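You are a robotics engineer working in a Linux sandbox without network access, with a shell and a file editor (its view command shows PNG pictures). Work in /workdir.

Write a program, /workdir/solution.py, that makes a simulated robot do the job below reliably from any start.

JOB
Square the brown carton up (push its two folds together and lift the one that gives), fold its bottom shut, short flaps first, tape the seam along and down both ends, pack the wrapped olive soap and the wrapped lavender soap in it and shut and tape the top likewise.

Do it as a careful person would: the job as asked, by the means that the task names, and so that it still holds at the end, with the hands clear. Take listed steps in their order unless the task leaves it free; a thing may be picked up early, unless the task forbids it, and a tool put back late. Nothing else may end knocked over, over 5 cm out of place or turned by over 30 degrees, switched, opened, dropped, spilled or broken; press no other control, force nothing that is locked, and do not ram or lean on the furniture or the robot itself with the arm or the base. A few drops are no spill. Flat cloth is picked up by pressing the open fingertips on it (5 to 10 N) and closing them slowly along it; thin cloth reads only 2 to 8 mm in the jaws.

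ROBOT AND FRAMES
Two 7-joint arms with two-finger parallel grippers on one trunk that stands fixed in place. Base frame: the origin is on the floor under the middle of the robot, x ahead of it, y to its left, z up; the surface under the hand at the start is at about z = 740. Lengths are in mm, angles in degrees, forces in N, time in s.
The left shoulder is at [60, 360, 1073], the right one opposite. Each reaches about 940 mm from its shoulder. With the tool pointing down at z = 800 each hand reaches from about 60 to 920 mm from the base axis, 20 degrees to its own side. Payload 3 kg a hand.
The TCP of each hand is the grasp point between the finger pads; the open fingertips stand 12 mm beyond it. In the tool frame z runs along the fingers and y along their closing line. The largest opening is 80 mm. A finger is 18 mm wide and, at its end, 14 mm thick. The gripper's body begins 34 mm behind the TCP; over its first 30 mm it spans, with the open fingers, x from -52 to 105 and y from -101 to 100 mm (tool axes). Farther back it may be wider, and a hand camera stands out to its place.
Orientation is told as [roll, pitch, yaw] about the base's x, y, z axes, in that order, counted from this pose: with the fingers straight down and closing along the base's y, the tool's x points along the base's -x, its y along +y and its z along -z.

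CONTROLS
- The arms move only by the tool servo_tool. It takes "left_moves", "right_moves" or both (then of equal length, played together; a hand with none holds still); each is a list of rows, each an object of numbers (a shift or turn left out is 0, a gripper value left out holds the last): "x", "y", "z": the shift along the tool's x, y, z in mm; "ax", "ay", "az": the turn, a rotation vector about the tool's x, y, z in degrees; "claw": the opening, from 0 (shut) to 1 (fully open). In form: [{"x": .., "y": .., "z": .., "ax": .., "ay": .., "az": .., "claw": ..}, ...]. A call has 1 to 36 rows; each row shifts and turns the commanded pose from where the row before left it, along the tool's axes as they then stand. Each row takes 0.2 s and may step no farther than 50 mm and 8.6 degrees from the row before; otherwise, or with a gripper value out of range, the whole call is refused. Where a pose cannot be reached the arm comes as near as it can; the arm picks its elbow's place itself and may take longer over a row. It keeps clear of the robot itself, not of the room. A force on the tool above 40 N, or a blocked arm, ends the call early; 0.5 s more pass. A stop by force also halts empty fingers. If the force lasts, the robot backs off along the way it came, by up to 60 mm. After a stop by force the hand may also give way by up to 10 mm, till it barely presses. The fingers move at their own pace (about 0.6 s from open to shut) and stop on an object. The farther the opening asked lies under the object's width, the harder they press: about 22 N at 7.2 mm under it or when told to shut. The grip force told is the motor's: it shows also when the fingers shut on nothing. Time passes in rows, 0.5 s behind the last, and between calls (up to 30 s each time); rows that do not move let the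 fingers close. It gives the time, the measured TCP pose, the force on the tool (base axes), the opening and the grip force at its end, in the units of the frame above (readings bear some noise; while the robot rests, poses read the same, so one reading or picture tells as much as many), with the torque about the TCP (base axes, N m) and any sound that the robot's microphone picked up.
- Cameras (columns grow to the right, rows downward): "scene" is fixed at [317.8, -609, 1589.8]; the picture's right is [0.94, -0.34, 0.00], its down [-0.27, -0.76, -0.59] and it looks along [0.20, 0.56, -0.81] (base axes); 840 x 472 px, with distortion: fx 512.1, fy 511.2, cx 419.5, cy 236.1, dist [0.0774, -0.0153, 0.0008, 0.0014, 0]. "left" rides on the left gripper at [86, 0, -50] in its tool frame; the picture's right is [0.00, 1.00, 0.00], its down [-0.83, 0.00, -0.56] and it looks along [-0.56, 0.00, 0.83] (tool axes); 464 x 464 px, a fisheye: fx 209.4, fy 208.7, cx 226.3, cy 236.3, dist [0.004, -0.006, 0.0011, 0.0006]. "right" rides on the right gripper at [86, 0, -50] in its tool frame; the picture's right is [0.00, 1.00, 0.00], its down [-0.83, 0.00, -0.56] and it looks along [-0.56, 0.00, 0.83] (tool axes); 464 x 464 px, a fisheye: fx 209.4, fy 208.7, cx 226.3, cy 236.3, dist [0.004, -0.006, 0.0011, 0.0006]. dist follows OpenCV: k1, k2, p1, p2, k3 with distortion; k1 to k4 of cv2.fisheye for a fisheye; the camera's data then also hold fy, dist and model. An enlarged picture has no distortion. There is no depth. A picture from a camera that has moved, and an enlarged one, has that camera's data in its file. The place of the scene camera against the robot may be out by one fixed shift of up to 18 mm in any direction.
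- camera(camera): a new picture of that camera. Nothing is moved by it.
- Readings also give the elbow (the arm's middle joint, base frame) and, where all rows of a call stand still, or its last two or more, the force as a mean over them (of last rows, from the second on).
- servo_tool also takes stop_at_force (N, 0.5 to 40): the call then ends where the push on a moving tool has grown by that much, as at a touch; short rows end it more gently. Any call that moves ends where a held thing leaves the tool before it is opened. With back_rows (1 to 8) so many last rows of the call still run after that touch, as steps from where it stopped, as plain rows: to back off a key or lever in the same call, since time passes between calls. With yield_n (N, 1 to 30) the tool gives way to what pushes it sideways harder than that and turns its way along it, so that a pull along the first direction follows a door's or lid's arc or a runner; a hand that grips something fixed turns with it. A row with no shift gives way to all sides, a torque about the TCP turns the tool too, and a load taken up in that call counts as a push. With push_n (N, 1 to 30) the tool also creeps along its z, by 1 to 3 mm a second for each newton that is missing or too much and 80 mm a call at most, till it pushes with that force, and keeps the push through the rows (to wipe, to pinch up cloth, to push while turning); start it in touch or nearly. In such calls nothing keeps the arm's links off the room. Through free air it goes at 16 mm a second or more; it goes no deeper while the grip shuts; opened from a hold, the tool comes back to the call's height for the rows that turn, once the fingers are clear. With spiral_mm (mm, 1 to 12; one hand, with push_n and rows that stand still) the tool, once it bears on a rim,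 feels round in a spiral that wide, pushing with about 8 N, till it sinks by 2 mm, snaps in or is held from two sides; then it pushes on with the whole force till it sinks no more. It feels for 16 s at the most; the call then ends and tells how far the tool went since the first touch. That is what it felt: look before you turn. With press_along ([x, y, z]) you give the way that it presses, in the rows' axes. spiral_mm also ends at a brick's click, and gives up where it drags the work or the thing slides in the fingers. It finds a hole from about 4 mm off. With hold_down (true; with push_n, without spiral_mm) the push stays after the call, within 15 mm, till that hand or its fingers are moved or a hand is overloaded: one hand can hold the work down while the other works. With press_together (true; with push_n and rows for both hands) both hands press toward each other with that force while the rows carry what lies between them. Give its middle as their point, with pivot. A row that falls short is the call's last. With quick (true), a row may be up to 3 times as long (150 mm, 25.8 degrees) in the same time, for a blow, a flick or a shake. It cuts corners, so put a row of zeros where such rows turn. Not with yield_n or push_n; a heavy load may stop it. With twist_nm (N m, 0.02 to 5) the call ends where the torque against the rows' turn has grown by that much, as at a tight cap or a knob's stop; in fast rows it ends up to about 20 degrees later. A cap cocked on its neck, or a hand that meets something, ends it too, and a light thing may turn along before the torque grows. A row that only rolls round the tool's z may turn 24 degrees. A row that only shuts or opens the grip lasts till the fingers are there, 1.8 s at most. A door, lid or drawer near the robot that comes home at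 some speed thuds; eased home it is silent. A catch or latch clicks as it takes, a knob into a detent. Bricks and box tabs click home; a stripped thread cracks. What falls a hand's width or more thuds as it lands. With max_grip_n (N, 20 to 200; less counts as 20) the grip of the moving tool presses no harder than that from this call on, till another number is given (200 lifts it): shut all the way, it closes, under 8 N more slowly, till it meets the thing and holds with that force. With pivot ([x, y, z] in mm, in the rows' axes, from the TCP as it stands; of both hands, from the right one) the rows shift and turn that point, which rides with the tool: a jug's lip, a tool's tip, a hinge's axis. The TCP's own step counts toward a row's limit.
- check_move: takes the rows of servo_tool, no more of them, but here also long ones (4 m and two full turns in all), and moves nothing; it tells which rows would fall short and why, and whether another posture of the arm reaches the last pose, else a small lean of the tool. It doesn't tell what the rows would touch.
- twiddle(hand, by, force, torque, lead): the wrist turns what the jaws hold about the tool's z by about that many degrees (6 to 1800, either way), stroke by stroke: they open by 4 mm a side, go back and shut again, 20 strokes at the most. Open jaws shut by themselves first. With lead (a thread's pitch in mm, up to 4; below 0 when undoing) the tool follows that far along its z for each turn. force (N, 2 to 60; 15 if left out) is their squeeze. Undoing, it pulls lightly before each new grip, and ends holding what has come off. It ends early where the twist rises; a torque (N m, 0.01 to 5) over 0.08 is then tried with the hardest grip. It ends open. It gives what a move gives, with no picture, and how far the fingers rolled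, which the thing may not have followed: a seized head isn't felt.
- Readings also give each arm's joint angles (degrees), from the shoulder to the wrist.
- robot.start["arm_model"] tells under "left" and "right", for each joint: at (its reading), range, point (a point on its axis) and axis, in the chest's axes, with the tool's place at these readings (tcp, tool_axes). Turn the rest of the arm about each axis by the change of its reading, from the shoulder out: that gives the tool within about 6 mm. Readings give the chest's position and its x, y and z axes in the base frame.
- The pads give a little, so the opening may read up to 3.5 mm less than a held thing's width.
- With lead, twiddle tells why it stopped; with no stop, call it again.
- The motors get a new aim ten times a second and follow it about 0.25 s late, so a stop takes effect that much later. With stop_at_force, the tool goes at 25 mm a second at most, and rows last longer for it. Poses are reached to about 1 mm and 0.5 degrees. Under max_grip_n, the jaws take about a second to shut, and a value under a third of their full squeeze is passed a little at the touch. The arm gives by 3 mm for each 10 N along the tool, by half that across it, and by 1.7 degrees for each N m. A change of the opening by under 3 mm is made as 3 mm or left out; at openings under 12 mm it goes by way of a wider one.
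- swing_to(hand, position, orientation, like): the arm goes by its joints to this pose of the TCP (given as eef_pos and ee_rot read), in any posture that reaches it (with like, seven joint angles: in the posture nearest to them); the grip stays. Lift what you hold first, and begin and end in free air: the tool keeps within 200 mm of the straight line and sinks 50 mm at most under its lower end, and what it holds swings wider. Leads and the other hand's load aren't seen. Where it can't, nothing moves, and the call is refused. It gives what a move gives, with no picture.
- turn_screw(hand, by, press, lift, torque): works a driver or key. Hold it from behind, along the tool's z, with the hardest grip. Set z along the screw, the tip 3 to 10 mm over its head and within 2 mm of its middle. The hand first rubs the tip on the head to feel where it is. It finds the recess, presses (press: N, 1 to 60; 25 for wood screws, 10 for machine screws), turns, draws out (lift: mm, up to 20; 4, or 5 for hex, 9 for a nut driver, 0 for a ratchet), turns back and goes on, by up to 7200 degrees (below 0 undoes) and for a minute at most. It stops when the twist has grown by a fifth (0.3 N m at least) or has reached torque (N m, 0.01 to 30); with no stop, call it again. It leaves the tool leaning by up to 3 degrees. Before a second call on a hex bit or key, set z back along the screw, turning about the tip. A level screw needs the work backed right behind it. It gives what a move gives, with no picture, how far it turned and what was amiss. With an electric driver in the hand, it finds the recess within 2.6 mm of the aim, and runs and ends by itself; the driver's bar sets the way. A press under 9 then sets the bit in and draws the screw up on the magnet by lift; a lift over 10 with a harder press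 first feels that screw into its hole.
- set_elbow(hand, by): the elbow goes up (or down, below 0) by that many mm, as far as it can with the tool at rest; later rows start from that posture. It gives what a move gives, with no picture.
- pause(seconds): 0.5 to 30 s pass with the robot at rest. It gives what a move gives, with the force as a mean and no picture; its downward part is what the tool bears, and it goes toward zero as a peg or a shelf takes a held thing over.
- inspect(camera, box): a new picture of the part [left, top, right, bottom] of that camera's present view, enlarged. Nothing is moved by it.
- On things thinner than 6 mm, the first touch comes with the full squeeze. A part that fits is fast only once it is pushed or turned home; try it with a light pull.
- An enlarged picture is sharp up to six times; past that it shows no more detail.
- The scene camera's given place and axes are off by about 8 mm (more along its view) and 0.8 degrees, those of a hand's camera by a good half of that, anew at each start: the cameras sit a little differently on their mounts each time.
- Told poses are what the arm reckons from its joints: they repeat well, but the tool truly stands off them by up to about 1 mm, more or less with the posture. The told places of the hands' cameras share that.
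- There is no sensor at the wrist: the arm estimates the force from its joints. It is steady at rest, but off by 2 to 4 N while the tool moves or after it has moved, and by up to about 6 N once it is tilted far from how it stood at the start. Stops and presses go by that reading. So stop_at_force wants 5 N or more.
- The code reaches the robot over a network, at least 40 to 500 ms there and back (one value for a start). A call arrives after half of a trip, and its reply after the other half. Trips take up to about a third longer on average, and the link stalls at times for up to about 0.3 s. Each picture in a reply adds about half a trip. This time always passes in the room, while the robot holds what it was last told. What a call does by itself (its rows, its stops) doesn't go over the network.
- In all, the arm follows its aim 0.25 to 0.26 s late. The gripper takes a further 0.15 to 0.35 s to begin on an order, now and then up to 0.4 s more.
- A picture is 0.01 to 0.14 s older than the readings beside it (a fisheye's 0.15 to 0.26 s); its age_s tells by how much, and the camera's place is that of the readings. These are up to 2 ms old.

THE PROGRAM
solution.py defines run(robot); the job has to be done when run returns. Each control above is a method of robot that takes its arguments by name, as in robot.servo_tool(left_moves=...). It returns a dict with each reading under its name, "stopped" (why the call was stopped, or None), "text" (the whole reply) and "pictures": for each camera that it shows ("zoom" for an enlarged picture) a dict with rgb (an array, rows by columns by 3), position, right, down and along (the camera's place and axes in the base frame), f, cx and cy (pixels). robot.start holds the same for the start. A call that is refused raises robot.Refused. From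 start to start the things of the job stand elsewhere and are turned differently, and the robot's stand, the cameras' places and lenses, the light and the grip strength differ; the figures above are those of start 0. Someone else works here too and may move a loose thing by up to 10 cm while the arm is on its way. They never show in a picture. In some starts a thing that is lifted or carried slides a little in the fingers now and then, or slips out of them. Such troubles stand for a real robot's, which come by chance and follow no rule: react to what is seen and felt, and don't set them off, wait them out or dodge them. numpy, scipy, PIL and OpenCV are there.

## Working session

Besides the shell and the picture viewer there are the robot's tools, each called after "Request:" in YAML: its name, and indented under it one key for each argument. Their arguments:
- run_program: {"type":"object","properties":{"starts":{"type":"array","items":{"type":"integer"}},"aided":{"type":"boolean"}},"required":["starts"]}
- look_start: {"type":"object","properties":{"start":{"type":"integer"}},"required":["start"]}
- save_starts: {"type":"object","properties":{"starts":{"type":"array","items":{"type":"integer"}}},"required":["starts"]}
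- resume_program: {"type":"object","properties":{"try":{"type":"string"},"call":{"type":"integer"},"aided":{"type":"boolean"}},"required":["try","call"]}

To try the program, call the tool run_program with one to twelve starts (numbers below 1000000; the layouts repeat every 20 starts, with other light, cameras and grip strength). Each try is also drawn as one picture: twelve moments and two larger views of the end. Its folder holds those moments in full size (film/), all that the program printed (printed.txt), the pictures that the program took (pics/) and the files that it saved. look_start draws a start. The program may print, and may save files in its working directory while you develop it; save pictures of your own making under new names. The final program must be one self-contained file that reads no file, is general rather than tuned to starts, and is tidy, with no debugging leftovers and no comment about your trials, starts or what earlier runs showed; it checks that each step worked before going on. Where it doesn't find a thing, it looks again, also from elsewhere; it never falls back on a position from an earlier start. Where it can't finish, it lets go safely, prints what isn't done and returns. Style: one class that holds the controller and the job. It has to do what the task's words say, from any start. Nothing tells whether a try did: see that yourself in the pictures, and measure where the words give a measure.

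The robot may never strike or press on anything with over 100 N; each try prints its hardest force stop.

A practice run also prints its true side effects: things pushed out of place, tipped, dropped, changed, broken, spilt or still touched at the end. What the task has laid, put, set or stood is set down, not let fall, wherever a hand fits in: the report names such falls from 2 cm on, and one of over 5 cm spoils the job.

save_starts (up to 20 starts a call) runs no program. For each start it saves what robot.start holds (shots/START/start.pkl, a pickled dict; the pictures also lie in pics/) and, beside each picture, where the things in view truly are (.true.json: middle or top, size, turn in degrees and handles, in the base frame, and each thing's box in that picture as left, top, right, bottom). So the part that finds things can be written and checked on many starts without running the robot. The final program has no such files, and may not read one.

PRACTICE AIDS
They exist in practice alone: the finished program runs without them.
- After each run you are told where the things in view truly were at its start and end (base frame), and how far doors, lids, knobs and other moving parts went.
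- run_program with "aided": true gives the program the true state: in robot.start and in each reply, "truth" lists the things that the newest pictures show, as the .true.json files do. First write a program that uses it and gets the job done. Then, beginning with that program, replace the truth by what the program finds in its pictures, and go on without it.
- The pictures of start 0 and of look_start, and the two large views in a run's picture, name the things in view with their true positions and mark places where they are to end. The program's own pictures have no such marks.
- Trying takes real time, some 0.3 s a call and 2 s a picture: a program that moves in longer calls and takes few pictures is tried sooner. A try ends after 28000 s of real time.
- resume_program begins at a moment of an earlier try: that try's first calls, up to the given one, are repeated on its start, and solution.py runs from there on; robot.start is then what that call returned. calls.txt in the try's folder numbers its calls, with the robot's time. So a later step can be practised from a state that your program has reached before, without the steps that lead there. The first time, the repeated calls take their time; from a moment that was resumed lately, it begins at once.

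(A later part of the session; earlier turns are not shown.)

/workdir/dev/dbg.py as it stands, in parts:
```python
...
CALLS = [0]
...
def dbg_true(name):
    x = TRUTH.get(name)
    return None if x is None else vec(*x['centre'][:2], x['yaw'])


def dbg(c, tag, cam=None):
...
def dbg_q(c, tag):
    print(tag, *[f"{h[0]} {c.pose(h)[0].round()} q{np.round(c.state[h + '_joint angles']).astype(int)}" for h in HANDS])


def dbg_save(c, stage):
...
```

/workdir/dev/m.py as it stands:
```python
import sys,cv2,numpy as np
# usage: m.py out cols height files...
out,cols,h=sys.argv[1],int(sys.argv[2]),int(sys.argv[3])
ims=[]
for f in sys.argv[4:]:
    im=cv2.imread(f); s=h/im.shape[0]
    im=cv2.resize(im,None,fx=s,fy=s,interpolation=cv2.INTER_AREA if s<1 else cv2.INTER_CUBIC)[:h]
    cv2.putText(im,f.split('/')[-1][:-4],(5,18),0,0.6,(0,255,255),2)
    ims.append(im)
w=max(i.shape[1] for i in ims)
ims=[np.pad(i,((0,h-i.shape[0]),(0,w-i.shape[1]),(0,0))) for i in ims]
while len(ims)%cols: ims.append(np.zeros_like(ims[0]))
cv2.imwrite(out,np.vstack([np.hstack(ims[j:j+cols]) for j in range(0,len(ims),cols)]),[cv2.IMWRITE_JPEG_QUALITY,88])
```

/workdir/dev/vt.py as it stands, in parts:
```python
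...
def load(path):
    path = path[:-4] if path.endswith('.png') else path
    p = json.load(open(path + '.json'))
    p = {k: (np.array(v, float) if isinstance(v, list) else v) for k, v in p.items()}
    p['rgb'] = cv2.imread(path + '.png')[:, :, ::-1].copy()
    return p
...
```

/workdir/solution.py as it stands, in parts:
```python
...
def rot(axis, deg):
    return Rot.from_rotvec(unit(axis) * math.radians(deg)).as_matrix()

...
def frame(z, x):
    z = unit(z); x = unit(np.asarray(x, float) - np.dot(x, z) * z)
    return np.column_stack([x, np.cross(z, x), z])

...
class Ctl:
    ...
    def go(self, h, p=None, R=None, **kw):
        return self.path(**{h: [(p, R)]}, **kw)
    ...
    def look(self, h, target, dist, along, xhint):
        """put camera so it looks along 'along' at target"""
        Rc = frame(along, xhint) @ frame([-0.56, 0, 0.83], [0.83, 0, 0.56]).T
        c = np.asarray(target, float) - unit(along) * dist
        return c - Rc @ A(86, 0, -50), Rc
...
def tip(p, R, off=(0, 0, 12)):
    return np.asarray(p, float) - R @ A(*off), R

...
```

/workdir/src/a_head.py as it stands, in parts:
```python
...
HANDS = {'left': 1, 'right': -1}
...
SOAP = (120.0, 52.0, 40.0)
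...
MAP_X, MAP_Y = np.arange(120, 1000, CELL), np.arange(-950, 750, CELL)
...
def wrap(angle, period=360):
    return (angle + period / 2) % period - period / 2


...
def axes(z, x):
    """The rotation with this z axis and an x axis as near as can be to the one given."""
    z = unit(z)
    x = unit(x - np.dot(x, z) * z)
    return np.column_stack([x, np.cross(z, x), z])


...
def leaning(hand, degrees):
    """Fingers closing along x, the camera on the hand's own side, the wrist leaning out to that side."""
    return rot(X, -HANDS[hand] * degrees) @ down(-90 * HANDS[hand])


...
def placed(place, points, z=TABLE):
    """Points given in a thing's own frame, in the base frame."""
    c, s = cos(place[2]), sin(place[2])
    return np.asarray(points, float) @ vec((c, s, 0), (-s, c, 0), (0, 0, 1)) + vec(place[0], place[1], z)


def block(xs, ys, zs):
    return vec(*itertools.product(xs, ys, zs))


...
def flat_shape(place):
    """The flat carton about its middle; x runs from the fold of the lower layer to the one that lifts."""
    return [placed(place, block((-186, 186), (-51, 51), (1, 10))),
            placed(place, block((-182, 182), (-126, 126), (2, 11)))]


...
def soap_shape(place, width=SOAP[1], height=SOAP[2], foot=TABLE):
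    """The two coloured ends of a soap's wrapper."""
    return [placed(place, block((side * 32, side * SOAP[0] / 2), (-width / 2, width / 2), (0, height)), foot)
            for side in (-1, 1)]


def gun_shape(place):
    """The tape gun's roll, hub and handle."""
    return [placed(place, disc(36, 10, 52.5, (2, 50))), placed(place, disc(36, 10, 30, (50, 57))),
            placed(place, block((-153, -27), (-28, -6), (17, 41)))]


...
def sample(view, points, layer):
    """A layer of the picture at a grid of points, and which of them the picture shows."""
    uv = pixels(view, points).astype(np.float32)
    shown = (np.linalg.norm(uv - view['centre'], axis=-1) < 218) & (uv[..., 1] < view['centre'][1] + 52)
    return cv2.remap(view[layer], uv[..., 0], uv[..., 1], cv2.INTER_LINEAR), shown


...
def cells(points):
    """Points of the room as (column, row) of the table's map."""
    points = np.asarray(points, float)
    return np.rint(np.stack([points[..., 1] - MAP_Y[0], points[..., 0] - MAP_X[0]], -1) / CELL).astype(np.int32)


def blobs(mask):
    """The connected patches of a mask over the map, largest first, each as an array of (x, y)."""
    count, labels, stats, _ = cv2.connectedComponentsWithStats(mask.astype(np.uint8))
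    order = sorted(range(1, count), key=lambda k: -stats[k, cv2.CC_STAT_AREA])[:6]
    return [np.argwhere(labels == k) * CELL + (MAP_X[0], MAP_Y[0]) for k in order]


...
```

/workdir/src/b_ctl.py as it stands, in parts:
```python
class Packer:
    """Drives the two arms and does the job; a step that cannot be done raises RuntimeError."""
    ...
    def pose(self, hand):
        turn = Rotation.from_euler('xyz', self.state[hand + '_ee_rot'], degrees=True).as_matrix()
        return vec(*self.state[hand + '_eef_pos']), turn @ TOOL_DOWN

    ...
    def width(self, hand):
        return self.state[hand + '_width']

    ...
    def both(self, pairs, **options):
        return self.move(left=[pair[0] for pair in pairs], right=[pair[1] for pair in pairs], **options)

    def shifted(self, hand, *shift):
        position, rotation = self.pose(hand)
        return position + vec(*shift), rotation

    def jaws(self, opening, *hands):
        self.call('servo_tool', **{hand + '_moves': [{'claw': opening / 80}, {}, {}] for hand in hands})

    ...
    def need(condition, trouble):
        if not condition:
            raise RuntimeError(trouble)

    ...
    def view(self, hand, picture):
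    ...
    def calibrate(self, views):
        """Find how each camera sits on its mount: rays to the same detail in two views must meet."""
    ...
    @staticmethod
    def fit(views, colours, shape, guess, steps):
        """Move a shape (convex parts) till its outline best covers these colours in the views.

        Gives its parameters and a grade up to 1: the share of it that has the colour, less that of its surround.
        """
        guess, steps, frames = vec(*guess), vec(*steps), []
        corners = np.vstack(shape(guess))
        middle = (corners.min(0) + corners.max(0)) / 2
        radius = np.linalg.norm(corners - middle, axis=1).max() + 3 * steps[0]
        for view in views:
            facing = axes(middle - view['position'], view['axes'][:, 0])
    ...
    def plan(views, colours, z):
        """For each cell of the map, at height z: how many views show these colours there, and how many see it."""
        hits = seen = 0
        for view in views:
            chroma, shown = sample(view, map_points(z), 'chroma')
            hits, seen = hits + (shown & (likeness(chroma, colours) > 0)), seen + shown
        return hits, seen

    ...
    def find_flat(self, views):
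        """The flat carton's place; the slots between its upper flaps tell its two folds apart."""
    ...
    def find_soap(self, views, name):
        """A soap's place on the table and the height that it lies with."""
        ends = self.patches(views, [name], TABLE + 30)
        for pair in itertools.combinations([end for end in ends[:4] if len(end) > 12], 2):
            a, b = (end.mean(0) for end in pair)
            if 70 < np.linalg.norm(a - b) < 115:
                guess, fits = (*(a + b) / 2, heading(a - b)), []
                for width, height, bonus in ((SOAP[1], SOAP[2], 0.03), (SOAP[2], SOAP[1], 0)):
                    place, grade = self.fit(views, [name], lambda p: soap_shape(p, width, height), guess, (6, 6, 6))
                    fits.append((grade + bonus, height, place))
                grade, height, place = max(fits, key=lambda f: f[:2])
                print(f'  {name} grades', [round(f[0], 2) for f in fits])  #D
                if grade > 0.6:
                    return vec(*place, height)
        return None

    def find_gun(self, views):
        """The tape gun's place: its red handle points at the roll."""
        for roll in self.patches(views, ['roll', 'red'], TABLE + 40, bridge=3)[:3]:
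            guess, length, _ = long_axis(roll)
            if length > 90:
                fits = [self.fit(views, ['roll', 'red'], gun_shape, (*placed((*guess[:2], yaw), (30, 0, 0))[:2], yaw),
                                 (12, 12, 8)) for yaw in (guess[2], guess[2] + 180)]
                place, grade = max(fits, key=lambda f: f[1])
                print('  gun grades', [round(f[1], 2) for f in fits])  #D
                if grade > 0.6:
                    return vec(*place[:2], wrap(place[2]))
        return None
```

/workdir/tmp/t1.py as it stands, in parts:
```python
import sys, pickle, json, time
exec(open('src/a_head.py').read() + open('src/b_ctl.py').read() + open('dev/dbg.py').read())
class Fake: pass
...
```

```bash
cd /workdir; cat > src/c_survey.py <<'E'
    # ---- finding the things and making room ----

    def overview(self, count=1):
        """Views of the whole table from up to three places for each hand."""
        views = []
        for x, y, z, turn, lean in ((500, 240, 1160, 0, 0), (480, 230, 1090, 45, -12), (620, 300, 1120, 90, 28))[:count]:
            poses = [(vec(x, side * y - 40, z), rot(Z, side * (90 - turn)) @ leaning(hand, lean))
                     for hand, side in HANDS.items()]
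            self.both([poses], opening=80)
            views += self.look(*HANDS)
        return views

    def survey(self):
        self.both([[self.shifted(hand, -30, 30 * side, 70) for hand, side in HANDS.items()]])
        views = self.calibrate(self.overview(3))
        for _ in range(3):
            self.carton, self.gun = self.find_flat(views), self.find_gun(views)
            self.soaps = {name: self.find_soap(views, name) for name in ('olive', 'lavender')}
            if all(thing is not None for thing in (self.carton, self.gun, *self.soaps.values())):
                break
            views = self.overview(3)
        else:
            raise RuntimeError('the carton, the tape gun and both soaps are not all to be seen')
        self.gun_home = self.gun
        self.map_table(views)
        self.spot = self.choose_spot()
        dbg_survey(self)  #D

    def map_table(self, views):
        """For each cell of the map: how far it lies within the table's edge, and how far from what must stay."""
        def footprint(parts):
            mask = np.zeros((len(MAP_X), len(MAP_Y)), np.uint8)
            for part in parts:
                cv2.fillConvexPoly(mask, cv2.convexHull(cells(part)), 1)
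            return mask

        def depth(mask):
            return CELL * (cv2.distanceTransform(mask, cv2.DIST_L2, 5) - cv2.distanceTransform(1 - mask, cv2.DIST_L2, 5))

        hits, seen = self.plan(views, ['table'], TABLE)
        bare = cv2.morphologyEx((hits > 0.4 * seen).astype(np.uint8), cv2.MORPH_OPEN, np.ones((4, 4)))
        top = footprint([np.vstack([patch for patch in blobs(bare) if len(patch) > 1000])])
        loose = flat_shape(self.carton) + [np.vstack(soap_shape(soap)) for soap in self.soaps.values()]
        covered = top & (1 - bare) & (1 - cv2.dilate(footprint(loose), np.ones((11, 11))))
        fixed = cv2.morphologyEx(covered, cv2.MORPH_OPEN, np.ones((6, 6))) | footprint(gun_shape(self.gun))
        self.ground, self.obstacles = depth(top & (1 - fixed)), depth(1 - fixed)

    @staticmethod
    def room(field, place, xs, ys):
        """The least value of a map over a rectangle in a thing's own frame."""
        grid = block(np.linspace(*xs, 12), np.linspace(*ys, 12), [0])
        column, row = cells(placed(place, grid)).T
        return field[row.clip(0, len(MAP_X) - 1), column.clip(0, len(MAP_Y) - 1)].min()

    def choose_spot(self):
        """Where to work: on the table, with room for the gun behind, and where the right arm can tape."""
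        def merit(place):
            room = min(self.room(self.ground, place, (-113, 113), (-113, 113)) - 25,
                       self.room(self.obstacles, place, (-130, 195), (-80, 80)) - 15,
                       self.room(self.obstacles, place, (-130, 130), (-330, 130)) - 15, 0)
            return 10 * room - 0.3 * abs(place[0] - 560) - 0.3 * abs(place[1] - 70) - max(0, 650 - sum(place[:2]))

        return max((vec(x, y, 0) for x in range(440, 661, 10) for y in range(0, 201, 10)), key=merit)

    def choose_parking(self, name):
        """A place for this soap outside the way of the carton and the hands, within the left arm's reach."""
        soap, other = self.soaps[name], next(place for key, place in self.soaps.items() if key != name)
        route = np.linspace(self.carton[:2], self.spot[:2] - (0, 75), 8)
        outline = block((-60, 0, 60), (-26, 26), [0])

        def merit(place):
            corners = placed(place, outline)[:, :2]
            reach = math.hypot(place[0] - 60, place[1] - 360)
            room = min(self.room(self.ground, place, (-60, 60), (-26, 26)) - 20,
                       self.room(self.obstacles, place, (-70, 70), (-105, 105)) - 25,
                       np.max(np.abs(corners - self.spot[:2] - (0, 20)) - (135, 250), axis=1).min(),
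                       np.linalg.norm(corners[:, None] - route, axis=2).min() - 235,
                       np.linalg.norm(corners[:, None] - placed(other, outline)[:, :2], axis=2).min() - 50,
                       780 - reach, reach - 330, 0)
            return 20 * room - np.linalg.norm(place[:2] - soap[:2]) * 0.3 - abs(wrap(place[2] - soap[2], 180)) * 0.3

        choices = [vec(x, y, yaw) for x in range(340, 860, 15) for y in range(120, 620, 15) for yaw in (0, 90)]
        return max([soap[:3]] + choices, key=merit)

    def search(self, hand, find, last, hover):
        """Hold the hand over a thing and find it there; if it is gone, look over the table and try again."""
        for _ in range(6):
            if last is not None:
                self.go(hand, hover(last), opening=70)
                found = find(self.look(hand))
                if found is not None and np.linalg.norm(found[:2] - last[:2]) < 20:
                    return found
                last = found
            if last is None:
                self.go(hand, self.shifted(hand, 0, 0, max(0, 1080 - self.pose(hand)[0][2])))
                last = find(self.overview(2))
        raise RuntimeError('a thing cannot be found any more')

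    def pick_soap(self, name, tilt=0):
        """Take a soap across its width with the left hand; gives the grip's pose in the soap's frame."""
        def grip(place):
            yaw = wrap(place[2] + 50, 180) - 50
            return yaw, vec(0, 0, place[3] - 6), rot(Y, -tilt) @ TOOL_DOWN

        def above(place, height):
            yaw, point, rotation = grip(place)
            return placed(place, point) + Z * height, rot(Z, yaw) @ rotation

        for _ in range(4):
            soap = self.search('left', lambda views: self.find_soap(views, name), self.soaps[name],
                               lambda place: above(place, 120))
            self.soaps[name] = soap
            print(name, soap, dbg_true(f'wrapped {name} soap'))  #D
            self.go('left', above(soap, 35))
            if self.go('left', above(soap, 0), step=5, stop_at_force=10):
                self.jaws(0, 'left')
                if abs(self.width('left') - (SOAP[1] + SOAP[2] - soap[3])) < 6:
                    if self.go('left', above(soap, 60), step=15) and self.width('left') > 30:
                        return grip(soap)[1:]
            self.let_go('left', 70, 100)
        raise RuntimeError(f'the {name} soap cannot be picked up')

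    def let_go(self, hand, opening, rise):
        self.jaws(opening, hand)
        self.go(hand, self.shifted(hand, 0, 0, rise), step=20)

    def park_soaps(self):
        """Set the soaps aside, the one with more room for the fingers first."""
        def finger_room(name):
            other = next(place for key, place in self.soaps.items() if key != name)
            fingers = placed(self.soaps[name], ((0, -45, 0), (0, 45, 0)))
            body = placed(other, block(np.linspace(-60, 60, 9), (-26, 26), [0]))
            return np.linalg.norm(fingers[:, None] - body, axis=2).min()

        for name in sorted(self.soaps, key=finger_room, reverse=True):
            for _ in range(4):
                goal = self.choose_parking(name)
                print('park', name, self.soaps[name], goal)  #D
                if np.linalg.norm(goal[:2] - self.soaps[name][:2]) < 1:
                    break
                point, rotation = self.pick_soap(name)
                position, turn = placed(goal, point), rot(Z, wrap(goal[2] + 50, 180) - 50) @ rotation
                if self.go('left', (position + Z * 60, turn), (position + Z * 12, turn), step=25):
                    self.go('left', (position, turn), step=5, stop_at_force=8)
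                held = self.width('left') > 30
                self.let_go('left', 70, 110)
                if held:
                    self.soaps[name] = vec(*goal, self.soaps[name][3])
                    break
                self.soaps[name] = self.find_soap(self.overview(2), name)
                self.need(self.soaps[name] is not None, f'the {name} soap slipped and cannot be found')
            else:
                raise RuntimeError(f'the {name} soap keeps slipping')

E
cat > src/d_square.py <<'E'
    # ---- squaring the carton up ----

    def see_flat(self):
        for attempt in range(3):
            if attempt == 0:
                self.both([[(vec(self.carton[0], self.carton[1] + side * 170, 1000), leaning(hand, 10))
                            for hand, side in HANDS.items()]], opening=0)
            found = self.find_flat(self.overview(attempt + 1) if attempt else self.look(*HANDS))
            if found is not None:
                self.carton = found
                dbg_flat(self)  #D
                return
        raise RuntimeError('the flat carton cannot be found')

    def route_flat(self, goal):
        """Places for the flat carton to slide through: to where it has room to turn, round, and on to the goal."""
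        start = self.carton
        turn = wrap(goal[2] - start[2])
        part = turn / max(1, math.ceil(abs(turn) / 70))

        def route(via):
            way = [start, vec(*via, start[2]), vec(*via, start[2] + part)]
            return way + [vec(*goal[:2], start[2] + part)] * (part == turn)

        def merit(via):
            way = route(via)
            places = np.vstack([np.linspace(a, b, 6)[1:] for a, b in zip(way, way[1:])])
            room = [min(self.room(self.obstacles, place, (-186, 186), (-127, 127)) - 20,
                        self.room(self.ground, place, (-60, 60), (-60, 60)), 0) for place in places]
            return 5 * sum(room) - np.linalg.norm(via - goal[:2])

        return route(max((goal[:2] + (x, y) for x in range(-120, 61, 20) for y in range(-100, 41, 20)), key=merit))

    def slide_flat(self):
        """Press on the flat carton with a fingertip of each hand and slide it to the work spot."""
        goal = vec(self.spot[0], self.spot[1] - 75, -90)
        for _ in range(7):
            self.see_flat()
            if np.linalg.norm(self.carton[:2] - goal[:2]) < 15 and abs(wrap(self.carton[2] - goal[2])) < 4:
                return
            way = self.route_flat(goal)
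            print('route', *way)  #D
            middle = (way[0][2] + way[-1][2]) / 2
            toward = rot(Z, -middle) @ Y
            far = min(160 / max(abs(toward[0]), 0.01), 105 / max(abs(toward[1]), 0.01))

            def pressing(place, height):
                return [tip(placed(place, toward * reach) + Z * height, rot(Z, place[2] - middle) @ leaning(hand, 0))
                        for hand, reach in zip(HANDS, (far, far - 210))]

            self.both([pressing(way[0], 150), pressing(way[0], 25)], opening=0)
            self.both([pressing(way[0], 4)], step=5)
            dbg(self, 'pressed')  #D
            places = np.vstack([np.linspace(a, b, 2 + int(max(abs(b - a) / (18, 18, 5))))[1:] for a, b in zip(way, way[1:])])
            self.both([pressing(place, 4) for place in places], loaded=True)
            dbg(self, 'slid')  #D
            self.both([[self.shifted(hand, 0, 0, 80) for hand in HANDS]], step=20)
            self.carton = way[-1]
        raise RuntimeError('the flat carton does not slide to the work spot')

    def square_up(self):
        """Push the two folds together, lift the one that gives, and fold on past square so that it stays."""
        place = vec(*placed(self.carton, (-75, 0, 0))[:2], self.carton[2])
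        turn = rot(Z, place[2] + 90)

        def stop(push, lean, height=0.3):
            return tip(placed(place, (push - 112, 0, height)), turn @ leaning('left', lean), (-9, 0, 12))

        def fold(angle, push, press, lean):
            corner = (110 + END_WALL * cos(angle) - push, 0, 6.5 + END_WALL * sin(angle) - press)
            return tip(placed(place, corner), turn @ leaning('right', -lean), (-9, 0, 1.3))

        def raised(pose, height):
            return pose[0] + Z * height, pose[1]

        apart = stop(-12, 5), fold(2.3, -12, 0, 15)
        self.both([[raised(pose, height) for pose in apart] for height in (120, 15)], opening=80)
        self.both([apart], step=5)
        self.both([(stop(15, 5), fold(2.3, 15, 0, 15))], step=3, loaded=True)
        dbg(self, 'squeezed', 'left')  #D
        stages = ((6, 15, 5, 15, 0, 15), (12, 13, 5, 13, 0, 15), (20, 9, 5, 9, 1, 15), (30, 7, 8, 7, 1, 15),
                  (45, 6, 14, 6, 1, 20), (60, 5, 19, 5, 2, 25), (75, 4, 19, 4, 2, 30), (90, 3, 19, 3, 3, 30),
                  (104, 8, 19, -4, 4, 30))
        for angle, left_push, left_lean, push, press, lean in stages:
            self.both([(stop(left_push, left_lean), fold(angle, push, press, lean))], step=5, loaded=True)
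            dbg(self, f'angle {angle}', 'left')  #D
        dbg_q(self, 'q')  #D
        self.go('left', self.shifted('left', 0, 40, 30), self.shifted('left', 0, 170, 200), step=20)
        for angle in (112, 120, 128, 135, 138):
            self.go('right', fold(angle, -10, 4, 30), step=5, loaded=True)
            dbg(self, f'angle {angle}', 'right')  #D
        self.go('right', *[fold(angle, -10 - (135 - angle) * 0.3, 0, 30) for angle in range(125, 70, -10)], step=8, loaded=True)
        self.go('right', self.shifted('right', 0, -60, 100))
        dbg(self, 'free', 'right')  #D

E
cat > src/z_tail.py <<'E'
    def work(self):
        steps = [self.survey, self.park_soaps, self.slide_flat, self.square_up]
        steps = dbg_steps(self, steps)  #D
        for step in steps:
            step()
            dbg_save(self, step.__name__)  #D


def run(robot):
    Packer(robot).work()
E
cat >> dev/dbg.py <<'E'


def dbg_flat(c):
    t = dbg_true('brown carton')
    if t is not None:
        t[:2] = placed(t, (75, 0, 0))[:2]; print('flat', c.carton, 'err', wrap(c.carton - t))
    else: print('flat', c.carton)


def dbg_survey(c):
    dbg_flat(c)
    for n, p in list(c.soaps.items()) + [('gun', c.gun)]:
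        t = dbg_true('red tape gun' if n == 'gun' else f'wrapped {n} soap')
        print(n, p, 'err', None if t is None else wrap(p[:3] - t, 180))
    print('spot', c.spot, 'leaflet', dbg_true('leaflet'))
    im = np.dstack([(c.ground > 0) * 160, (c.ground > 0) * 160, (c.obstacles < 0) * 255]).astype(np.uint8)
    for part in flat_shape(c.carton) + [np.vstack(soap_shape(s)) for s in c.soaps.values()] + [placed(c.spot, block((-113, 113), (-78, 78), [0]))]:
        cv2.polylines(im, [cv2.convexHull(cells(part))], True, (255, 255, 255))
    cv2.imwrite('map.png', im[::-1, ::-1])


def dbg_steps(c, steps):
    names = [s.__name__ for s in steps]
    a, b = 0, len(steps)
    if RESUME:
        import pickle, base64, zlib
        stage, CALLS[0], blob = RESUME
        d = pickle.loads(zlib.decompress(base64.b64decode(blob))); c.__dict__.update(d); a = names.index(stage) + 1
    if UNTIL: b = names.index(UNTIL) + 1
    return steps[a:b]
E
cat > dev/b.py <<'E'
"""build: b.py [final] [until=STEP] [from=RUNPREFIX:STEP]"""
import sys, glob, re, base64, zlib
o = dict(a.split('=') if '=' in a else (a, 1) for a in sys.argv[1:])
src = ''.join(open(f).read() for f in sorted(glob.glob('/workdir/src/*.py')))
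if 'final' in o:
    src = ''.join(l for l in src.splitlines(True) if not l.rstrip().endswith('#D'))
else:
    res = None
    if 'from' in o:
        r, st = o['from'].split(':'); f = glob.glob(f'/workdir/runs/{r}*/state_{st}_*.pkl')[0]
        n = int(re.search(r'_(\d+)\.pkl', f).group(1)); res = (st, n, base64.b64encode(zlib.compress(open(f, 'rb').read())).decode())
        print('resume', f.split('/')[-2], 'call', n)
    src += open('/workdir/dev/dbg.py').read() + f"\nRESUME = {res!r}\nUNTIL = {o.get('until')!r}\n"
    if 'extra' in o: src += open(o['extra']).read()
open('/workdir/solution.py', 'w').write(src); compile(src, 'solution.py', 'exec')
E
python3 dev/b.py
```

```text
(no output)
```

Request:
run_program:
  starts: [14]
  aided: true

```text
start 14: the program crashed; ended at 61 s after 39 calls; force stops 0; side effects: none; picture: runs/026_start14/film.png
truly, at the start (base frame, mm): brown carton middle [490.0, -112.0, 742.0], turned -99.0 degrees; wrapped olive soap middle [356.0, 185.0, 760.0], turned 167.0 degrees; brown carton inside top [446.0, -105.0, 818.0], turned -99.0 degrees; wrapped lavender soap middle [477.0, 143.0, 760.0], turned -80.0 degrees; leaflet middle [746.0, -70.0, 873.0], turned -100.0 degrees; brown carton back top flap middle [554.0, -274.0, 751.0], turned to 0.0 degrees (shut 90.0, open 0.0); brown carton right top flap middle [544.0, -308.0, 744.0], turned to -0.0 degrees (shut 90.0, open 0.0); brown carton front top flap middle [578.0, -126.0, 742.0], turned to 0.0 degrees (shut 90.0, open 0.0); brown carton left top flap middle [579.0, -91.0, 748.0], turned to 0.0 degrees (shut 90.0, open 0.0); brown carton back wall middle [466.0, -260.0, 751.0], turned to 178.0 degrees (shut 90.0, open 0.0); brown carton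 right wall middle [460.0, -295.0, 744.0], turned to 2.0 degrees (shut 90.0, open 0.0); brown carton left wall middle [495.0, -78.0, 748.0], turned to 2.0 degrees (shut 90.0, open 0.0); brown carton left bottom flap middle [412.0, -64.0, 748.0], turned to 0.0 degrees (shut 90.0, open 0.0); brown carton back bottom flap middle [378.0, -246.0, 751.0], turned to 0.0 degrees (shut 90.0, open 0.0); brown carton right bottom flap middle [377.0, -281.0, 744.0], turned to -0.0 degrees (shut 90.0, open 0.0); brown carton front bottom flap middle [402.0, -98.0, 742.0], turned to 0.0 degrees (shut 90.0, open 0.0)
truly, at the end (base frame, mm): brown carton middle [490.0, -112.0, 742.0], turned -99.0 degrees; wrapped olive soap middle [667.0, 329.0, 760.0], turned -180.0 degrees; brown carton inside top [446.0, -105.0, 818.0], turned -99.0 degrees; wrapped lavender soap middle [805.0, 255.0, 760.0], turned -91.0 degrees; brown carton left wall middle [495.0, -78.0, 748.0], turned to 2.0 degrees (shut 90.0, open 0.0); brown carton right wall middle [460.0, -295.0, 744.0], turned to 2.0 degrees (shut 90.0, open 0.0); brown carton left bottom flap middle [412.0, -64.0, 748.0], turned to 0.0 degrees (shut 90.0, open 0.0); brown carton back wall middle [466.0, -260.0, 751.0], turned to 178.0 degrees (shut 90.0, open 0.0); brown carton right top flap middle [544.0, -308.0, 744.0], turned to -0.0 degrees (shut 90.0, open 0.0); brown carton back top flap middle [554.0, -274.0, 751.0], turned to 0.0 degrees (shut 90.0, open 0.0); brown carton front bottom flap middle [402.0, -98.0, 742.0], turned to 0.0 degrees (shut 90.0, open 0.0); brown carton left top flap middle [579.0, -91.0, 748.0], turned to 0.0 degrees (shut 90.0, open 0.0); brown carton right bottom flap middle [377.0, -281.0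, 744.0], turned to -0.0 degrees (shut 90.0, open 0.0); brown carton back bottom flap middle [378.0, -246.0, 751.0], turned to 0.0 degrees (shut 90.0, open 0.0); red tape gun middle [489.0, -536.0, 769.0], turned 10.0 degrees; brown carton front top flap middle [578.0, -126.0, 742.0], turned to 0.0 degrees (shut 90.0, open 0.0)
truly, parts that move: brown carton back top flap turns from 90 (shut) to 0 (open) degrees: 0 at the start, 0 to 0 on the way, 0 at the end; brown carton right top flap turns from 90 (shut) to 0 (open) degrees: -0 at the start, -0 to -0 on the way, -0 at the end; brown carton front top flap turns from 90 (shut) to 0 (open) degrees: 0 at the start, 0 to 0 on the way, 0 at the end; brown carton left top flap turns from 90 (shut) to 0 (open) degrees: 0 at the start, 0 to 0 on the way, 0 at the end; brown carton back wall turns from 90 (shut) to 0 (open) degrees: 178 at the start, 178 to 178 on the way, 178 at the end; brown carton right wall turns from 90 (shut) to 0 (open) degrees: 2 at the start, 2 to 2 on the way, 2 at the end; brown carton left wall turns from 90 (shut) to 0 (open) degrees: 2 at the start, 2 to 2 on the way, 2 at the end; brown carton left bottom flap turns from 90 (shut) to 0 (open) degrees: 0 at the start, 0 to 0 on the way, 0 at the end
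calib 159 471 0.36 [2.08, 0.09, -0.57, 0.72, 0.76, -0.02, -0.9, 3.38, -6.35, 0.16, -0.06, -0.34]
  gun grades [np.float64(0.81), np.float64(0.34)]
  olive grades [np.float64(0.67), np.float64(0.56)]
  lavender grades [np.float64(0.61), np.float64(0.53)]
flat [ 478.  -185.3  260.5] err [-0.2  0.8 -0.5]
olive [356.  184.5 -11.9  40. ] err [ 0.  -0.5  1.1]
lavender [475.5 143.1 -78.5  40. ] err [-1.5  0.1  1.5]
gun [ 491.  -535.6    8.7] err [ 2.   0.4 -1.3]
spot [470. 180.   0.] leaflet [ 746.  -70. -100.]
== survey at call 13
park olive [356.  184.5 -11.9  40. ] [670. 330.   0.]
  olive grades [np.float64(0.78), np.float64(0.5)]
olive [358.8 182.  167.3  40. ] [356. 185. 167.]
park lavender [475.5 143.1 -78.5  40. ] [805. 255.  90.]
  lavender grades [np.float64(0.74), np.float64(0.51)]
lavender [476.4 140.6 101.4  40. ] [477. 143. -80.]
== park_soaps at call 35
flat [ 478.1 -185.1  260.8] err [-0.1  0.9 -0.2]
Traceback (most recent call last):
  File "solution.py", line 702, in run
    Packer(robot).work()
    ~~~~~~~~~~~~~~~~~~^^
  File "solution.py", line 697, in work
    step()
    ~~~~^^
  File "solution.py", line 638, in slide_flat
    way = self.route_flat(goal)
  File "solution.py", line 629, in route_flat
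    return route(max((goal[:2] + (x, y) for x in range(-120, 61, 20) for y in range(-100, 41, 20)), key=merit))
                 ~~~^^^^^^^^^^^^^^^^^^^^^^^^^^^^^^^^^^^^^^^^^^^^^^^^^^^^^^^^^^^^^^^^^^^^^^^^^^^^^^^^^^^^^^^^^^
  File "solution.py", line 623, in merit
    way = route(via)
  File "solution.py", line 620, in route
    return way + [vec(*goal[:2], start[2] + part)] * (part == turn)
                 ~~~~~~~~~~~~~~~~~~~~~~~~~~~~~~~~~~^~~~~~~~~~~~~~~~
TypeError: can't multiply sequence by non-int of type 'numpy.bool'
```

```bash
cd /workdir; sed -i 's/\* (part == turn)/* int(part == turn)/' src/d_square.py; ls runs/026*/ runs/026*/pics | head -50; python3 dev/m.py tmp/a.jpg 4 400 $(ls runs/026*/pics/*.png | sed -n '1,7p') runs/026*/map.png
```

```text
runs/026_start14/:
calls.txt
film
film.png
map.png
pics
printed.txt
solution.py
state_park_soaps_35.pkl
state_survey_13.pkl

runs/026_start14/pics:
000_left.json
000_left.png
000_right.json
000_right.png
000_scene.json
000_scene.png
004_left.json
004_left.png
005_right.json
005_right.png
009_left.json
009_left.png
010_right.json
010_right.png
013_left.json
013_left.png
014_right.json
014_right.png
019_left.json
019_left.png
033_left.json
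033_left.png
047_left.json
047_left.png
048_right.json
048_right.png
```

View /workdir/tmp/a.jpg

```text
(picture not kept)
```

```bash
cd /workdir; cat > dev/off.py <<'E'
import sys, pickle, json, time, glob
exec(''.join(open(f).read() for f in sorted(glob.glob('/workdir/src/*.py'))) + open('/workdir/dev/dbg.py').read())
class Fake: pass
def pic(f):
    p = json.load(open(f[:-4] + '.json')); p['rgb'] = cv2.imread(f)[:, :, ::-1].copy(); return p
def load_run(prefix, stage=None):
    d = glob.glob(f'/workdir/runs/{prefix}*')[0]
    r = Fake(); r.start = pickle.load(open('/workdir/shots/0/start.pkl', 'rb')); c = Packer(r)
    if stage: c.__dict__.update(pickle.load(open(glob.glob(f'{d}/state_{stage}_*.pkl')[0], 'rb')))
    fs = [f for f in sorted(glob.glob(d + '/pics/*.png')) if ('left' in f or 'right' in f) and not f.split('/')[-1].startswith('000')]
    return c, {f.split('/')[-1][:-4]: f for f in fs}
def V(c, f): return c.view('left' if 'left' in f.split('/')[-1] else 'right', pic(f))
def overlay(c, f, parts, size=460, col=(255, 255, 0)):
    v = V(c, f); P = np.vstack(parts); m = (P.min(0) + P.max(0)) / 2; r = np.linalg.norm(P - m, axis=1).max() * 1.15
    R = axes(m - v['position'], v['axes'][:, 0]); fo = size / 2 * np.linalg.norm(m - v['position']) / r
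    g = (np.arange(size) - size / 2) / fo; rays = np.stack(np.broadcast_arrays(g[None, :], g[:, None], 1.0), -1) @ R.T
    v['bgr'] = cv2.imread(f); im, shown = sample(v, v['position'] + rays, 'bgr'); im = im.copy(); im[~shown] //= 2
    for p in parts:
        l = (p - v['position']) @ R; uv = l[:, :2] / l[:, 2:] * fo + size / 2
        cv2.polylines(im, [cv2.convexHull(np.rint(uv * 16).astype(np.int32))], True, col, 1, cv2.LINE_AA, 4)
    return im
E
cat > tmp/t2.py <<'E'
exec(open('dev/off.py').read())
c, F = load_run('026', 'survey'); k = list(F)
ims = [overlay(c, F['019_left'], soap_shape((356,185,167))), overlay(c, F['033_left'], soap_shape((477,143,-80))), overlay(c, F['047_left'], flat_shape((478.2,-186,-99)))]
cv2.imwrite('tmp/a.jpg', np.hstack(ims))
for n in k[:6] + k[-2:]:
    v = V(c, F[n]); p, g = c.fit([v], ['card'], flat_shape, (478,-186,-99), (6,6,3)); print(n, p - (478.2,-186,-99), round(g,2))
E
python3 tmp/t2.py
```

```text
004_left [ 0.4 -1.2  0.5] 0.97
005_right [-1.4 -0.1  0. ] 0.96
009_left [2.3 1.1 0.1] 1.0
010_right [-0.1  1.1 -0.4] 0.97
013_left [4.8 4.3 0.9] 0.94
014_right [-1.   2.  -0.4] 0.97
047_left [ 1.5 -0.2  0.5] 0.98
048_right [-0.3  2.4 -0.6] 0.97
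```

View /workdir/tmp/a.jpg

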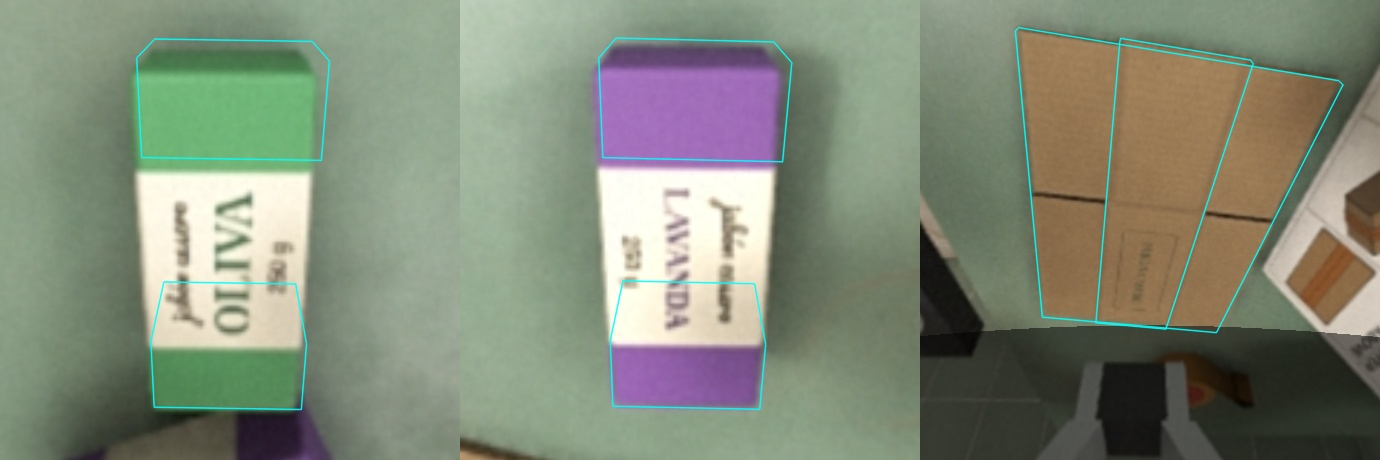

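```bash
cd /workdir; python3 - <<'E'
import re
def sub(f, a, b):
    s = open(f).read(); assert a in s, (f, a); open(f, 'w').write(s.replace(a, b))
sub('src/a_head.py', '''    """The two coloured ends of a soap's wrapper."""
    return [placed(place, block((side * 32, side * SOAP[0] / 2), (-width / 2, width / 2), (0, height)), foot)
            for side in (-1, 1)]''', '''    """The band of a soap's wrapper and its two coloured ends."""
    return [placed(place, block(span, (-width / 2, width / 2), (0, height)), foot)
            for span in ((-31, 31), (-SOAP[0] / 2, -31), (31, SOAP[0] / 2))]''')
sub('src/b_ctl.py', '''    def fit(views, colours, shape, guess, steps):
        """Move a shape (convex parts) till its outline best covers these colours in the views.
''', '''    def fit(views, colours, shape, guess, steps, plain=0):
        """Move a shape (convex parts, the first few plain ones of other colours) till it best covers these colours.
''')
sub('src/b_ctl.py', '''                for part in parts:
                    local = (part - position) @ facing
                    uv = local[:, :2] / np.maximum(local[:, 2:], 10) * focal + 200
                    cv2.fillConvexPoly(mask, cv2.convexHull(np.rint(uv * 16).astype(np.int32)), 1, shift=4)''',
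'''                for k in np.argsort([-np.linalg.norm(part.mean(0) - position) for part in parts]):
                    local = (parts[k] - position) @ facing
                    uv = np.rint(16 * (local[:, :2] / np.maximum(local[:, 2:], 10) * focal + 200)).astype(np.int32)
                    cv2.fillConvexPoly(mask, cv2.convexHull(uv), int(k >= plain), shift=4)''')
sub('src/b_ctl.py', '''lambda p: soap_shape(p, width, height), guess, (6, 6, 6))''', '''lambda p: soap_shape(p, width, height), guess,
                                            (6, 6, 6), plain=1)''')
sub('src/b_ctl.py', "                print(f'  {name} grades', [round(f[0], 2) for f in fits])  #D\n", "                if grade < 0.8: print(f'  {name} grades', np.round([f[0] * 100 for f in fits]))  #D\n")
sub('src/b_ctl.py', "                print('  gun grades', [round(f[1], 2) for f in fits])  #D\n", "                if grade < 0.75: print('  gun grades', np.round([f[1] * 100 for f in fits]))  #D\n")
sub('src/c_survey.py', '''        top = footprint([np.vstack([patch for patch in blobs(bare) if len(patch) > 1000])])
        loose = flat_shape(self.carton) + [np.vstack(soap_shape(soap)) for soap in self.soaps.values()]
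        covered = top & (1 - bare) & (1 - cv2.dilate(footprint(loose), np.ones((11, 11))))
        fixed = cv2.morphologyEx(covered, cv2.MORPH_OPEN, np.ones((6, 6))) | footprint(gun_shape(self.gun))
        self.ground, self.obstacles = depth(top & (1 - fixed)), depth(1 - fixed)''',
'''        free = blobs(bare)[0]
        front = np.percentile([free[free[:, 1] == y, 0].min() for y in np.unique(free[:, 1]) if abs(y) < 350], 25)
        side = np.median([free[free[:, 0] == x, 1].max() for x in np.unique(free[:, 0]) if front < x < front + 300])
        top = ((MAP_X[:, None] >= front) & (MAP_Y[None, :] <= side)).astype(np.uint8)
        loose = flat_shape(self.carton) + [np.vstack(soap_shape(soap)) for soap in self.soaps.values()]
        covered = top & (1 - bare) & (1 - cv2.dilate(footprint(loose), np.ones((11, 11))))
        fixed = cv2.morphologyEx(covered, cv2.MORPH_OPEN, np.ones((6, 6))) | footprint(gun_shape(self.gun))
        self.ground, self.obstacles = depth(top), depth(1 - fixed)
        print('table front', front, 'left', side)  #D''')
sub('src/c_survey.py', '''        self.both([[self.shifted(hand, -30, 30 * side, 70) for hand, side in HANDS.items()]])
        views = self.calibrate(self.overview(3))''', '''        views = [self.view(hand, self.robot.start['pictures'][hand]) for hand in HANDS]
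        self.both([[self.shifted(hand, -30, 30 * side, 70) for hand, side in HANDS.items()]])
        views = self.calibrate(views + self.overview(3))[2:]''')
E
python3 - <<'E'
exec(open('/workdir/dev/off.py').read())
c, F = load_run('026', 'survey'); k = list(F)
print(c.find_soap([V(c, F['019_left'])], 'olive'), c.find_soap([V(c, F['033_left'])], 'lavender'))
vs = [V(c, F[n]) for n in k[:6]]; c.map_table(vs); t=time.time(); print(c.choose_spot(), time.time()-t); t=time.time(); print(c.choose_parking('olive'), time.time()-t)
E
python3 dev/b.py
```

```text
[358.5 182.6 167.8  40. ] [476.7 140.7 101.5  40. ]
table front 233.0 left 502.0
[470. 180.   0.] 0.07237696647644043
[670. 330.   0.] 0.2922170162200928
```

Request:
run_program:
  starts: [14]
  aided: true

```text
start 14: the program ran to its end; ended at 118 s after 83 calls; force stops 3, the hardest at 42 N; side effects: none; picture: runs/027_start14/film.png
truly, at the start (base frame, mm): brown carton middle [490.0, -112.0, 742.0], turned -99.0 degrees; wrapped olive soap middle [356.0, 185.0, 760.0], turned 167.0 degrees; brown carton inside top [446.0, -105.0, 818.0], turned -99.0 degrees; wrapped lavender soap middle [477.0, 143.0, 760.0], turned -80.0 degrees; leaflet middle [746.0, -70.0, 873.0], turned -100.0 degrees; brown carton back top flap middle [554.0, -274.0, 751.0], turned to 0.0 degrees (shut 90.0, open 0.0); brown carton right top flap middle [544.0, -308.0, 744.0], turned to -0.0 degrees (shut 90.0, open 0.0); brown carton front top flap middle [578.0, -126.0, 742.0], turned to 0.0 degrees (shut 90.0, open 0.0); brown carton left top flap middle [579.0, -91.0, 748.0], turned to 0.0 degrees (shut 90.0, open 0.0); brown carton back wall middle [466.0, -260.0, 751.0], turned to 178.0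 degrees (shut 90.0, open 0.0); brown carton right wall middle [460.0, -295.0, 744.0], turned to 2.0 degrees (shut 90.0, open 0.0); brown carton left wall middle [495.0, -78.0, 748.0], turned to 2.0 degrees (shut 90.0, open 0.0); brown carton left bottom flap middle [412.0, -64.0, 748.0], turned to 0.0 degrees (shut 90.0, open 0.0); brown carton back bottom flap middle [378.0, -246.0, 751.0], turned to 0.0 degrees (shut 90.0, open 0.0); brown carton right bottom flap middle [377.0, -281.0, 744.0], turned to -0.0 degrees (shut 90.0, open 0.0); brown carton front bottom flap middle [402.0, -98.0, 742.0], turned to 0.0 degrees (shut 90.0, open 0.0)
truly, at the end (base frame, mm): brown carton middle [475.0, 105.0, 742.0], turned -90.0 degrees; wrapped olive soap middle [667.0, 329.0, 760.0], turned -180.0 degrees; wrapped lavender soap middle [805.0, 255.0, 760.0], turned -91.0 degrees; brown carton back wall middle [475.0, 75.0, 893.0], turned to 101.4 degrees (shut 90.0, open 0.0); brown carton right wall middle [474.0, -22.0, 817.0], turned to 78.6 degrees (shut 90.0, open 0.0); brown carton back bottom flap middle [386.0, 76.0, 892.0], turned to 0.0 degrees (shut 90.0, open 0.0); brown carton back top flap middle [564.0, 75.0, 892.0], turned to 0.0 degrees (shut 90.0, open 0.0); brown carton right bottom flap middle [389.0, -21.0, 817.0], turned to 0.0 degrees (shut 90.0, open 0.0); brown carton right top flap middle [559.0, -22.0, 817.0], turned to 0.1 degrees (shut 90.0, open 0.0); brown carton left wall middle [476.0, 202.0, 818.0], turned to 78.6 degrees (shut 90.0, open 0.0); brown carton left bottom flap middle [391.0, 202.0, 818.0], turned to 0.0 degrees (shut 90.0, open 0.0); brown carton front bottom flap middle [386.0, 105.0, 742.0], turned to 0.3 degrees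 (shut 90.0, open 0.0); brown carton left top flap middle [561.0, 201.0, 818.0], turned to 0.0 degrees (shut 90.0, open 0.0); brown carton front top flap middle [564.0, 104.0, 742.0], turned to 0.2 degrees (shut 90.0, open 0.0); leaflet middle [746.0, -70.0, 873.0], turned -100.0 degrees
truly, parts that move: brown carton back top flap turns from 90 (shut) to 0 (open) degrees: 0 at the start, 0 to 0 on the way, 0 at the end; brown carton right top flap turns from 90 (shut) to 0 (open) degrees: -0 at the start, -0 to 0.1 on the way, 0.1 at the end; brown carton front top flap turns from 90 (shut) to 0 (open) degrees: 0 at the start, 0 to 0.3 on the way, 0.2 at the end; brown carton left top flap turns from 90 (shut) to 0 (open) degrees: 0 at the start, 0 to 0 on the way, 0 at the end; brown carton back wall turns from 90 (shut) to 0 (open) degrees: 178 at the start, 45 to 178 on the way, 101.4 at the end; brown carton right wall turns from 90 (shut) to 0 (open) degrees: 2 at the start, 2 to 135.1 on the way, 78.6 at the end; brown carton left wall turns from 90 (shut) to 0 (open) degrees: 2 at the start, 2 to 135.1 on the way, 78.6 at the end; brown carton left bottom flap turns from 90 (shut) to 0 (open) degrees: 0 at the start, 0 to 0 on the way, 0 at the end
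  260.7] [470.  105.  260.7] [470. 105. 270.] [470. 105. 270.]
[41|66s] pressed FL [-2.  2.  9.] FR [-7. -3. 24.]
[42|70s] slid FL [5. 1. 7.] FR [-8. -3. 19.]
flat [470.9 105.1 268.8] err [ 0.2  1.1 -0.2]
== slide_flat at call 47
   STOP 49 stopped in row 4 (left hand): the force on the tool passed its limit at 40 N (the readings are from 
[50|82s] squeezed C [474.0, 180.0, 743.0] y-91.0 t1 W2 b:0,-0,0,0 t:0,0,0,0 FL [-0. 36.  5.] FR [ -6. -34.  12.]
[52|83s] angle 6 C [474.0, 180.0, 743.0] y-91.0 t0 W4 b:0,-0,0,0 t:0,0,0,0 FL [ 2. 34.  5.] FR [ -2. -36.   0.]
[54|84s] angle 12 C [475.0, 180.0, 743.0] y-91.0 t0 W11 b:0,-0,0,0 t:0,0,0,0 FL [ 1. 28.  6.] FR [ -2. -30.   3.]
[56|86s] angle 20 C [475.0, 180.0, 743.0] y-91.0 t0 W19 b:0,-0,0,0 t:0,0,0,0 FL [ 1. 21.  5.] FR [ -0. -22.   5.]
[58|88s] angle 30 C [475.0, 180.0, 743.0] y-91.0 t1 W30 b:0,-0,0,0 t:0,0,0,0 FL [ 1. 16.  6.] FR [ -2. -18.   7.]
[60|90s] angle 45 C [475.0, 181.0, 744.0] y-91.0 t1 W46 b:0,-0,0,0 t:0,0,0,0 FL [ 1. 11. 11.] FR [ -1. -12.   7.]
[62|92s] angle 60 C [475.0, 181.0, 745.0] y-91.0 t2 W62 b:0,-0,0,0 t:0,0,0,0 FL [-3.  8. 17.] FR [ -1. -10.  10.]
[64|94s] angle 75 C [475.0, 176.0, 745.0] y-91.0 t2 W78 b:0,-0,0,0 t:0,0,0,0 FL [-3.  8. 22.] FR [ -2. -15.  14.]
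[66|97s] angle 90 C [474.0, 134.0, 747.0] y-91.0 t1 W110 b:0,-0,0,0 t:0,0,0,0 FL [-2.  5. 23.] FR [-2. -4.  2.]
   STOP 68 stopped in row 6 (left hand): the force on the tool passed its limit at 40 N (the readings are from 
[68|99s] angle 104 C [475.0, 116.0, 748.0] y-91.0 t3 W123 b:0,0,0,0 t:0,0,0,0 FL [ 1.  1. -2.] FR [-0. -3.  5.]
q l [478. 303. 754.] q[-48  35  42 149 -11   9 -91] r [473.  84. 892.] q[ 46  37   8  90 -22  80 -26]
[71|105s] angle 112 C [475.0, 119.0, 742.0] y-91.0 t0 W123 b:0,0,0,0 t:0,0,0,0 FL [ 0. -2.  1.] FR [-4. -1.  1.]
[73|106s] angle 120 C [475.0, 120.0, 742.0] y-91.0 t0 W129 b:0,0,0,0 t:0,0,0,0 FL [ 0. -3.  1.] FR [-4. -1.  2.]
[75|108s] angle 128 C [475.0, 122.0, 742.0] y-91.0 t0 W135 b:0,0,0,0 t:0,0,0,0 FL [ 0. -3.  0.] FR [-3. -2.  7.]
[77|110s] angle 135 C [477.0, 135.0, 742.0] y-91.0 t0 W135 b:0,0,0,0 t:0,0,0,0 FL [ 2. -3. -0.] FR [ -3. -10.  27.]
   STOP 79 stopped in row 2 (right hand): the force on the tool passed its limit at 42 N (the readings are from
[79|111s] angle 138 C [478.0, 139.0, 742.0] y-91.0 t0 W135 b:0,0,0,0 t:0,0,0,0 FL [ 1. -1. -1.] FR [-2.  0.  4.]
[82|118s] free C [475.0, 105.0, 742.0] y-90.0 t0 W79 b:0,0,0,0 t:0,0,0,0 FL [ 2. -3.  0.] FR [-2. -1. -0.]
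== square_up at call 83
```

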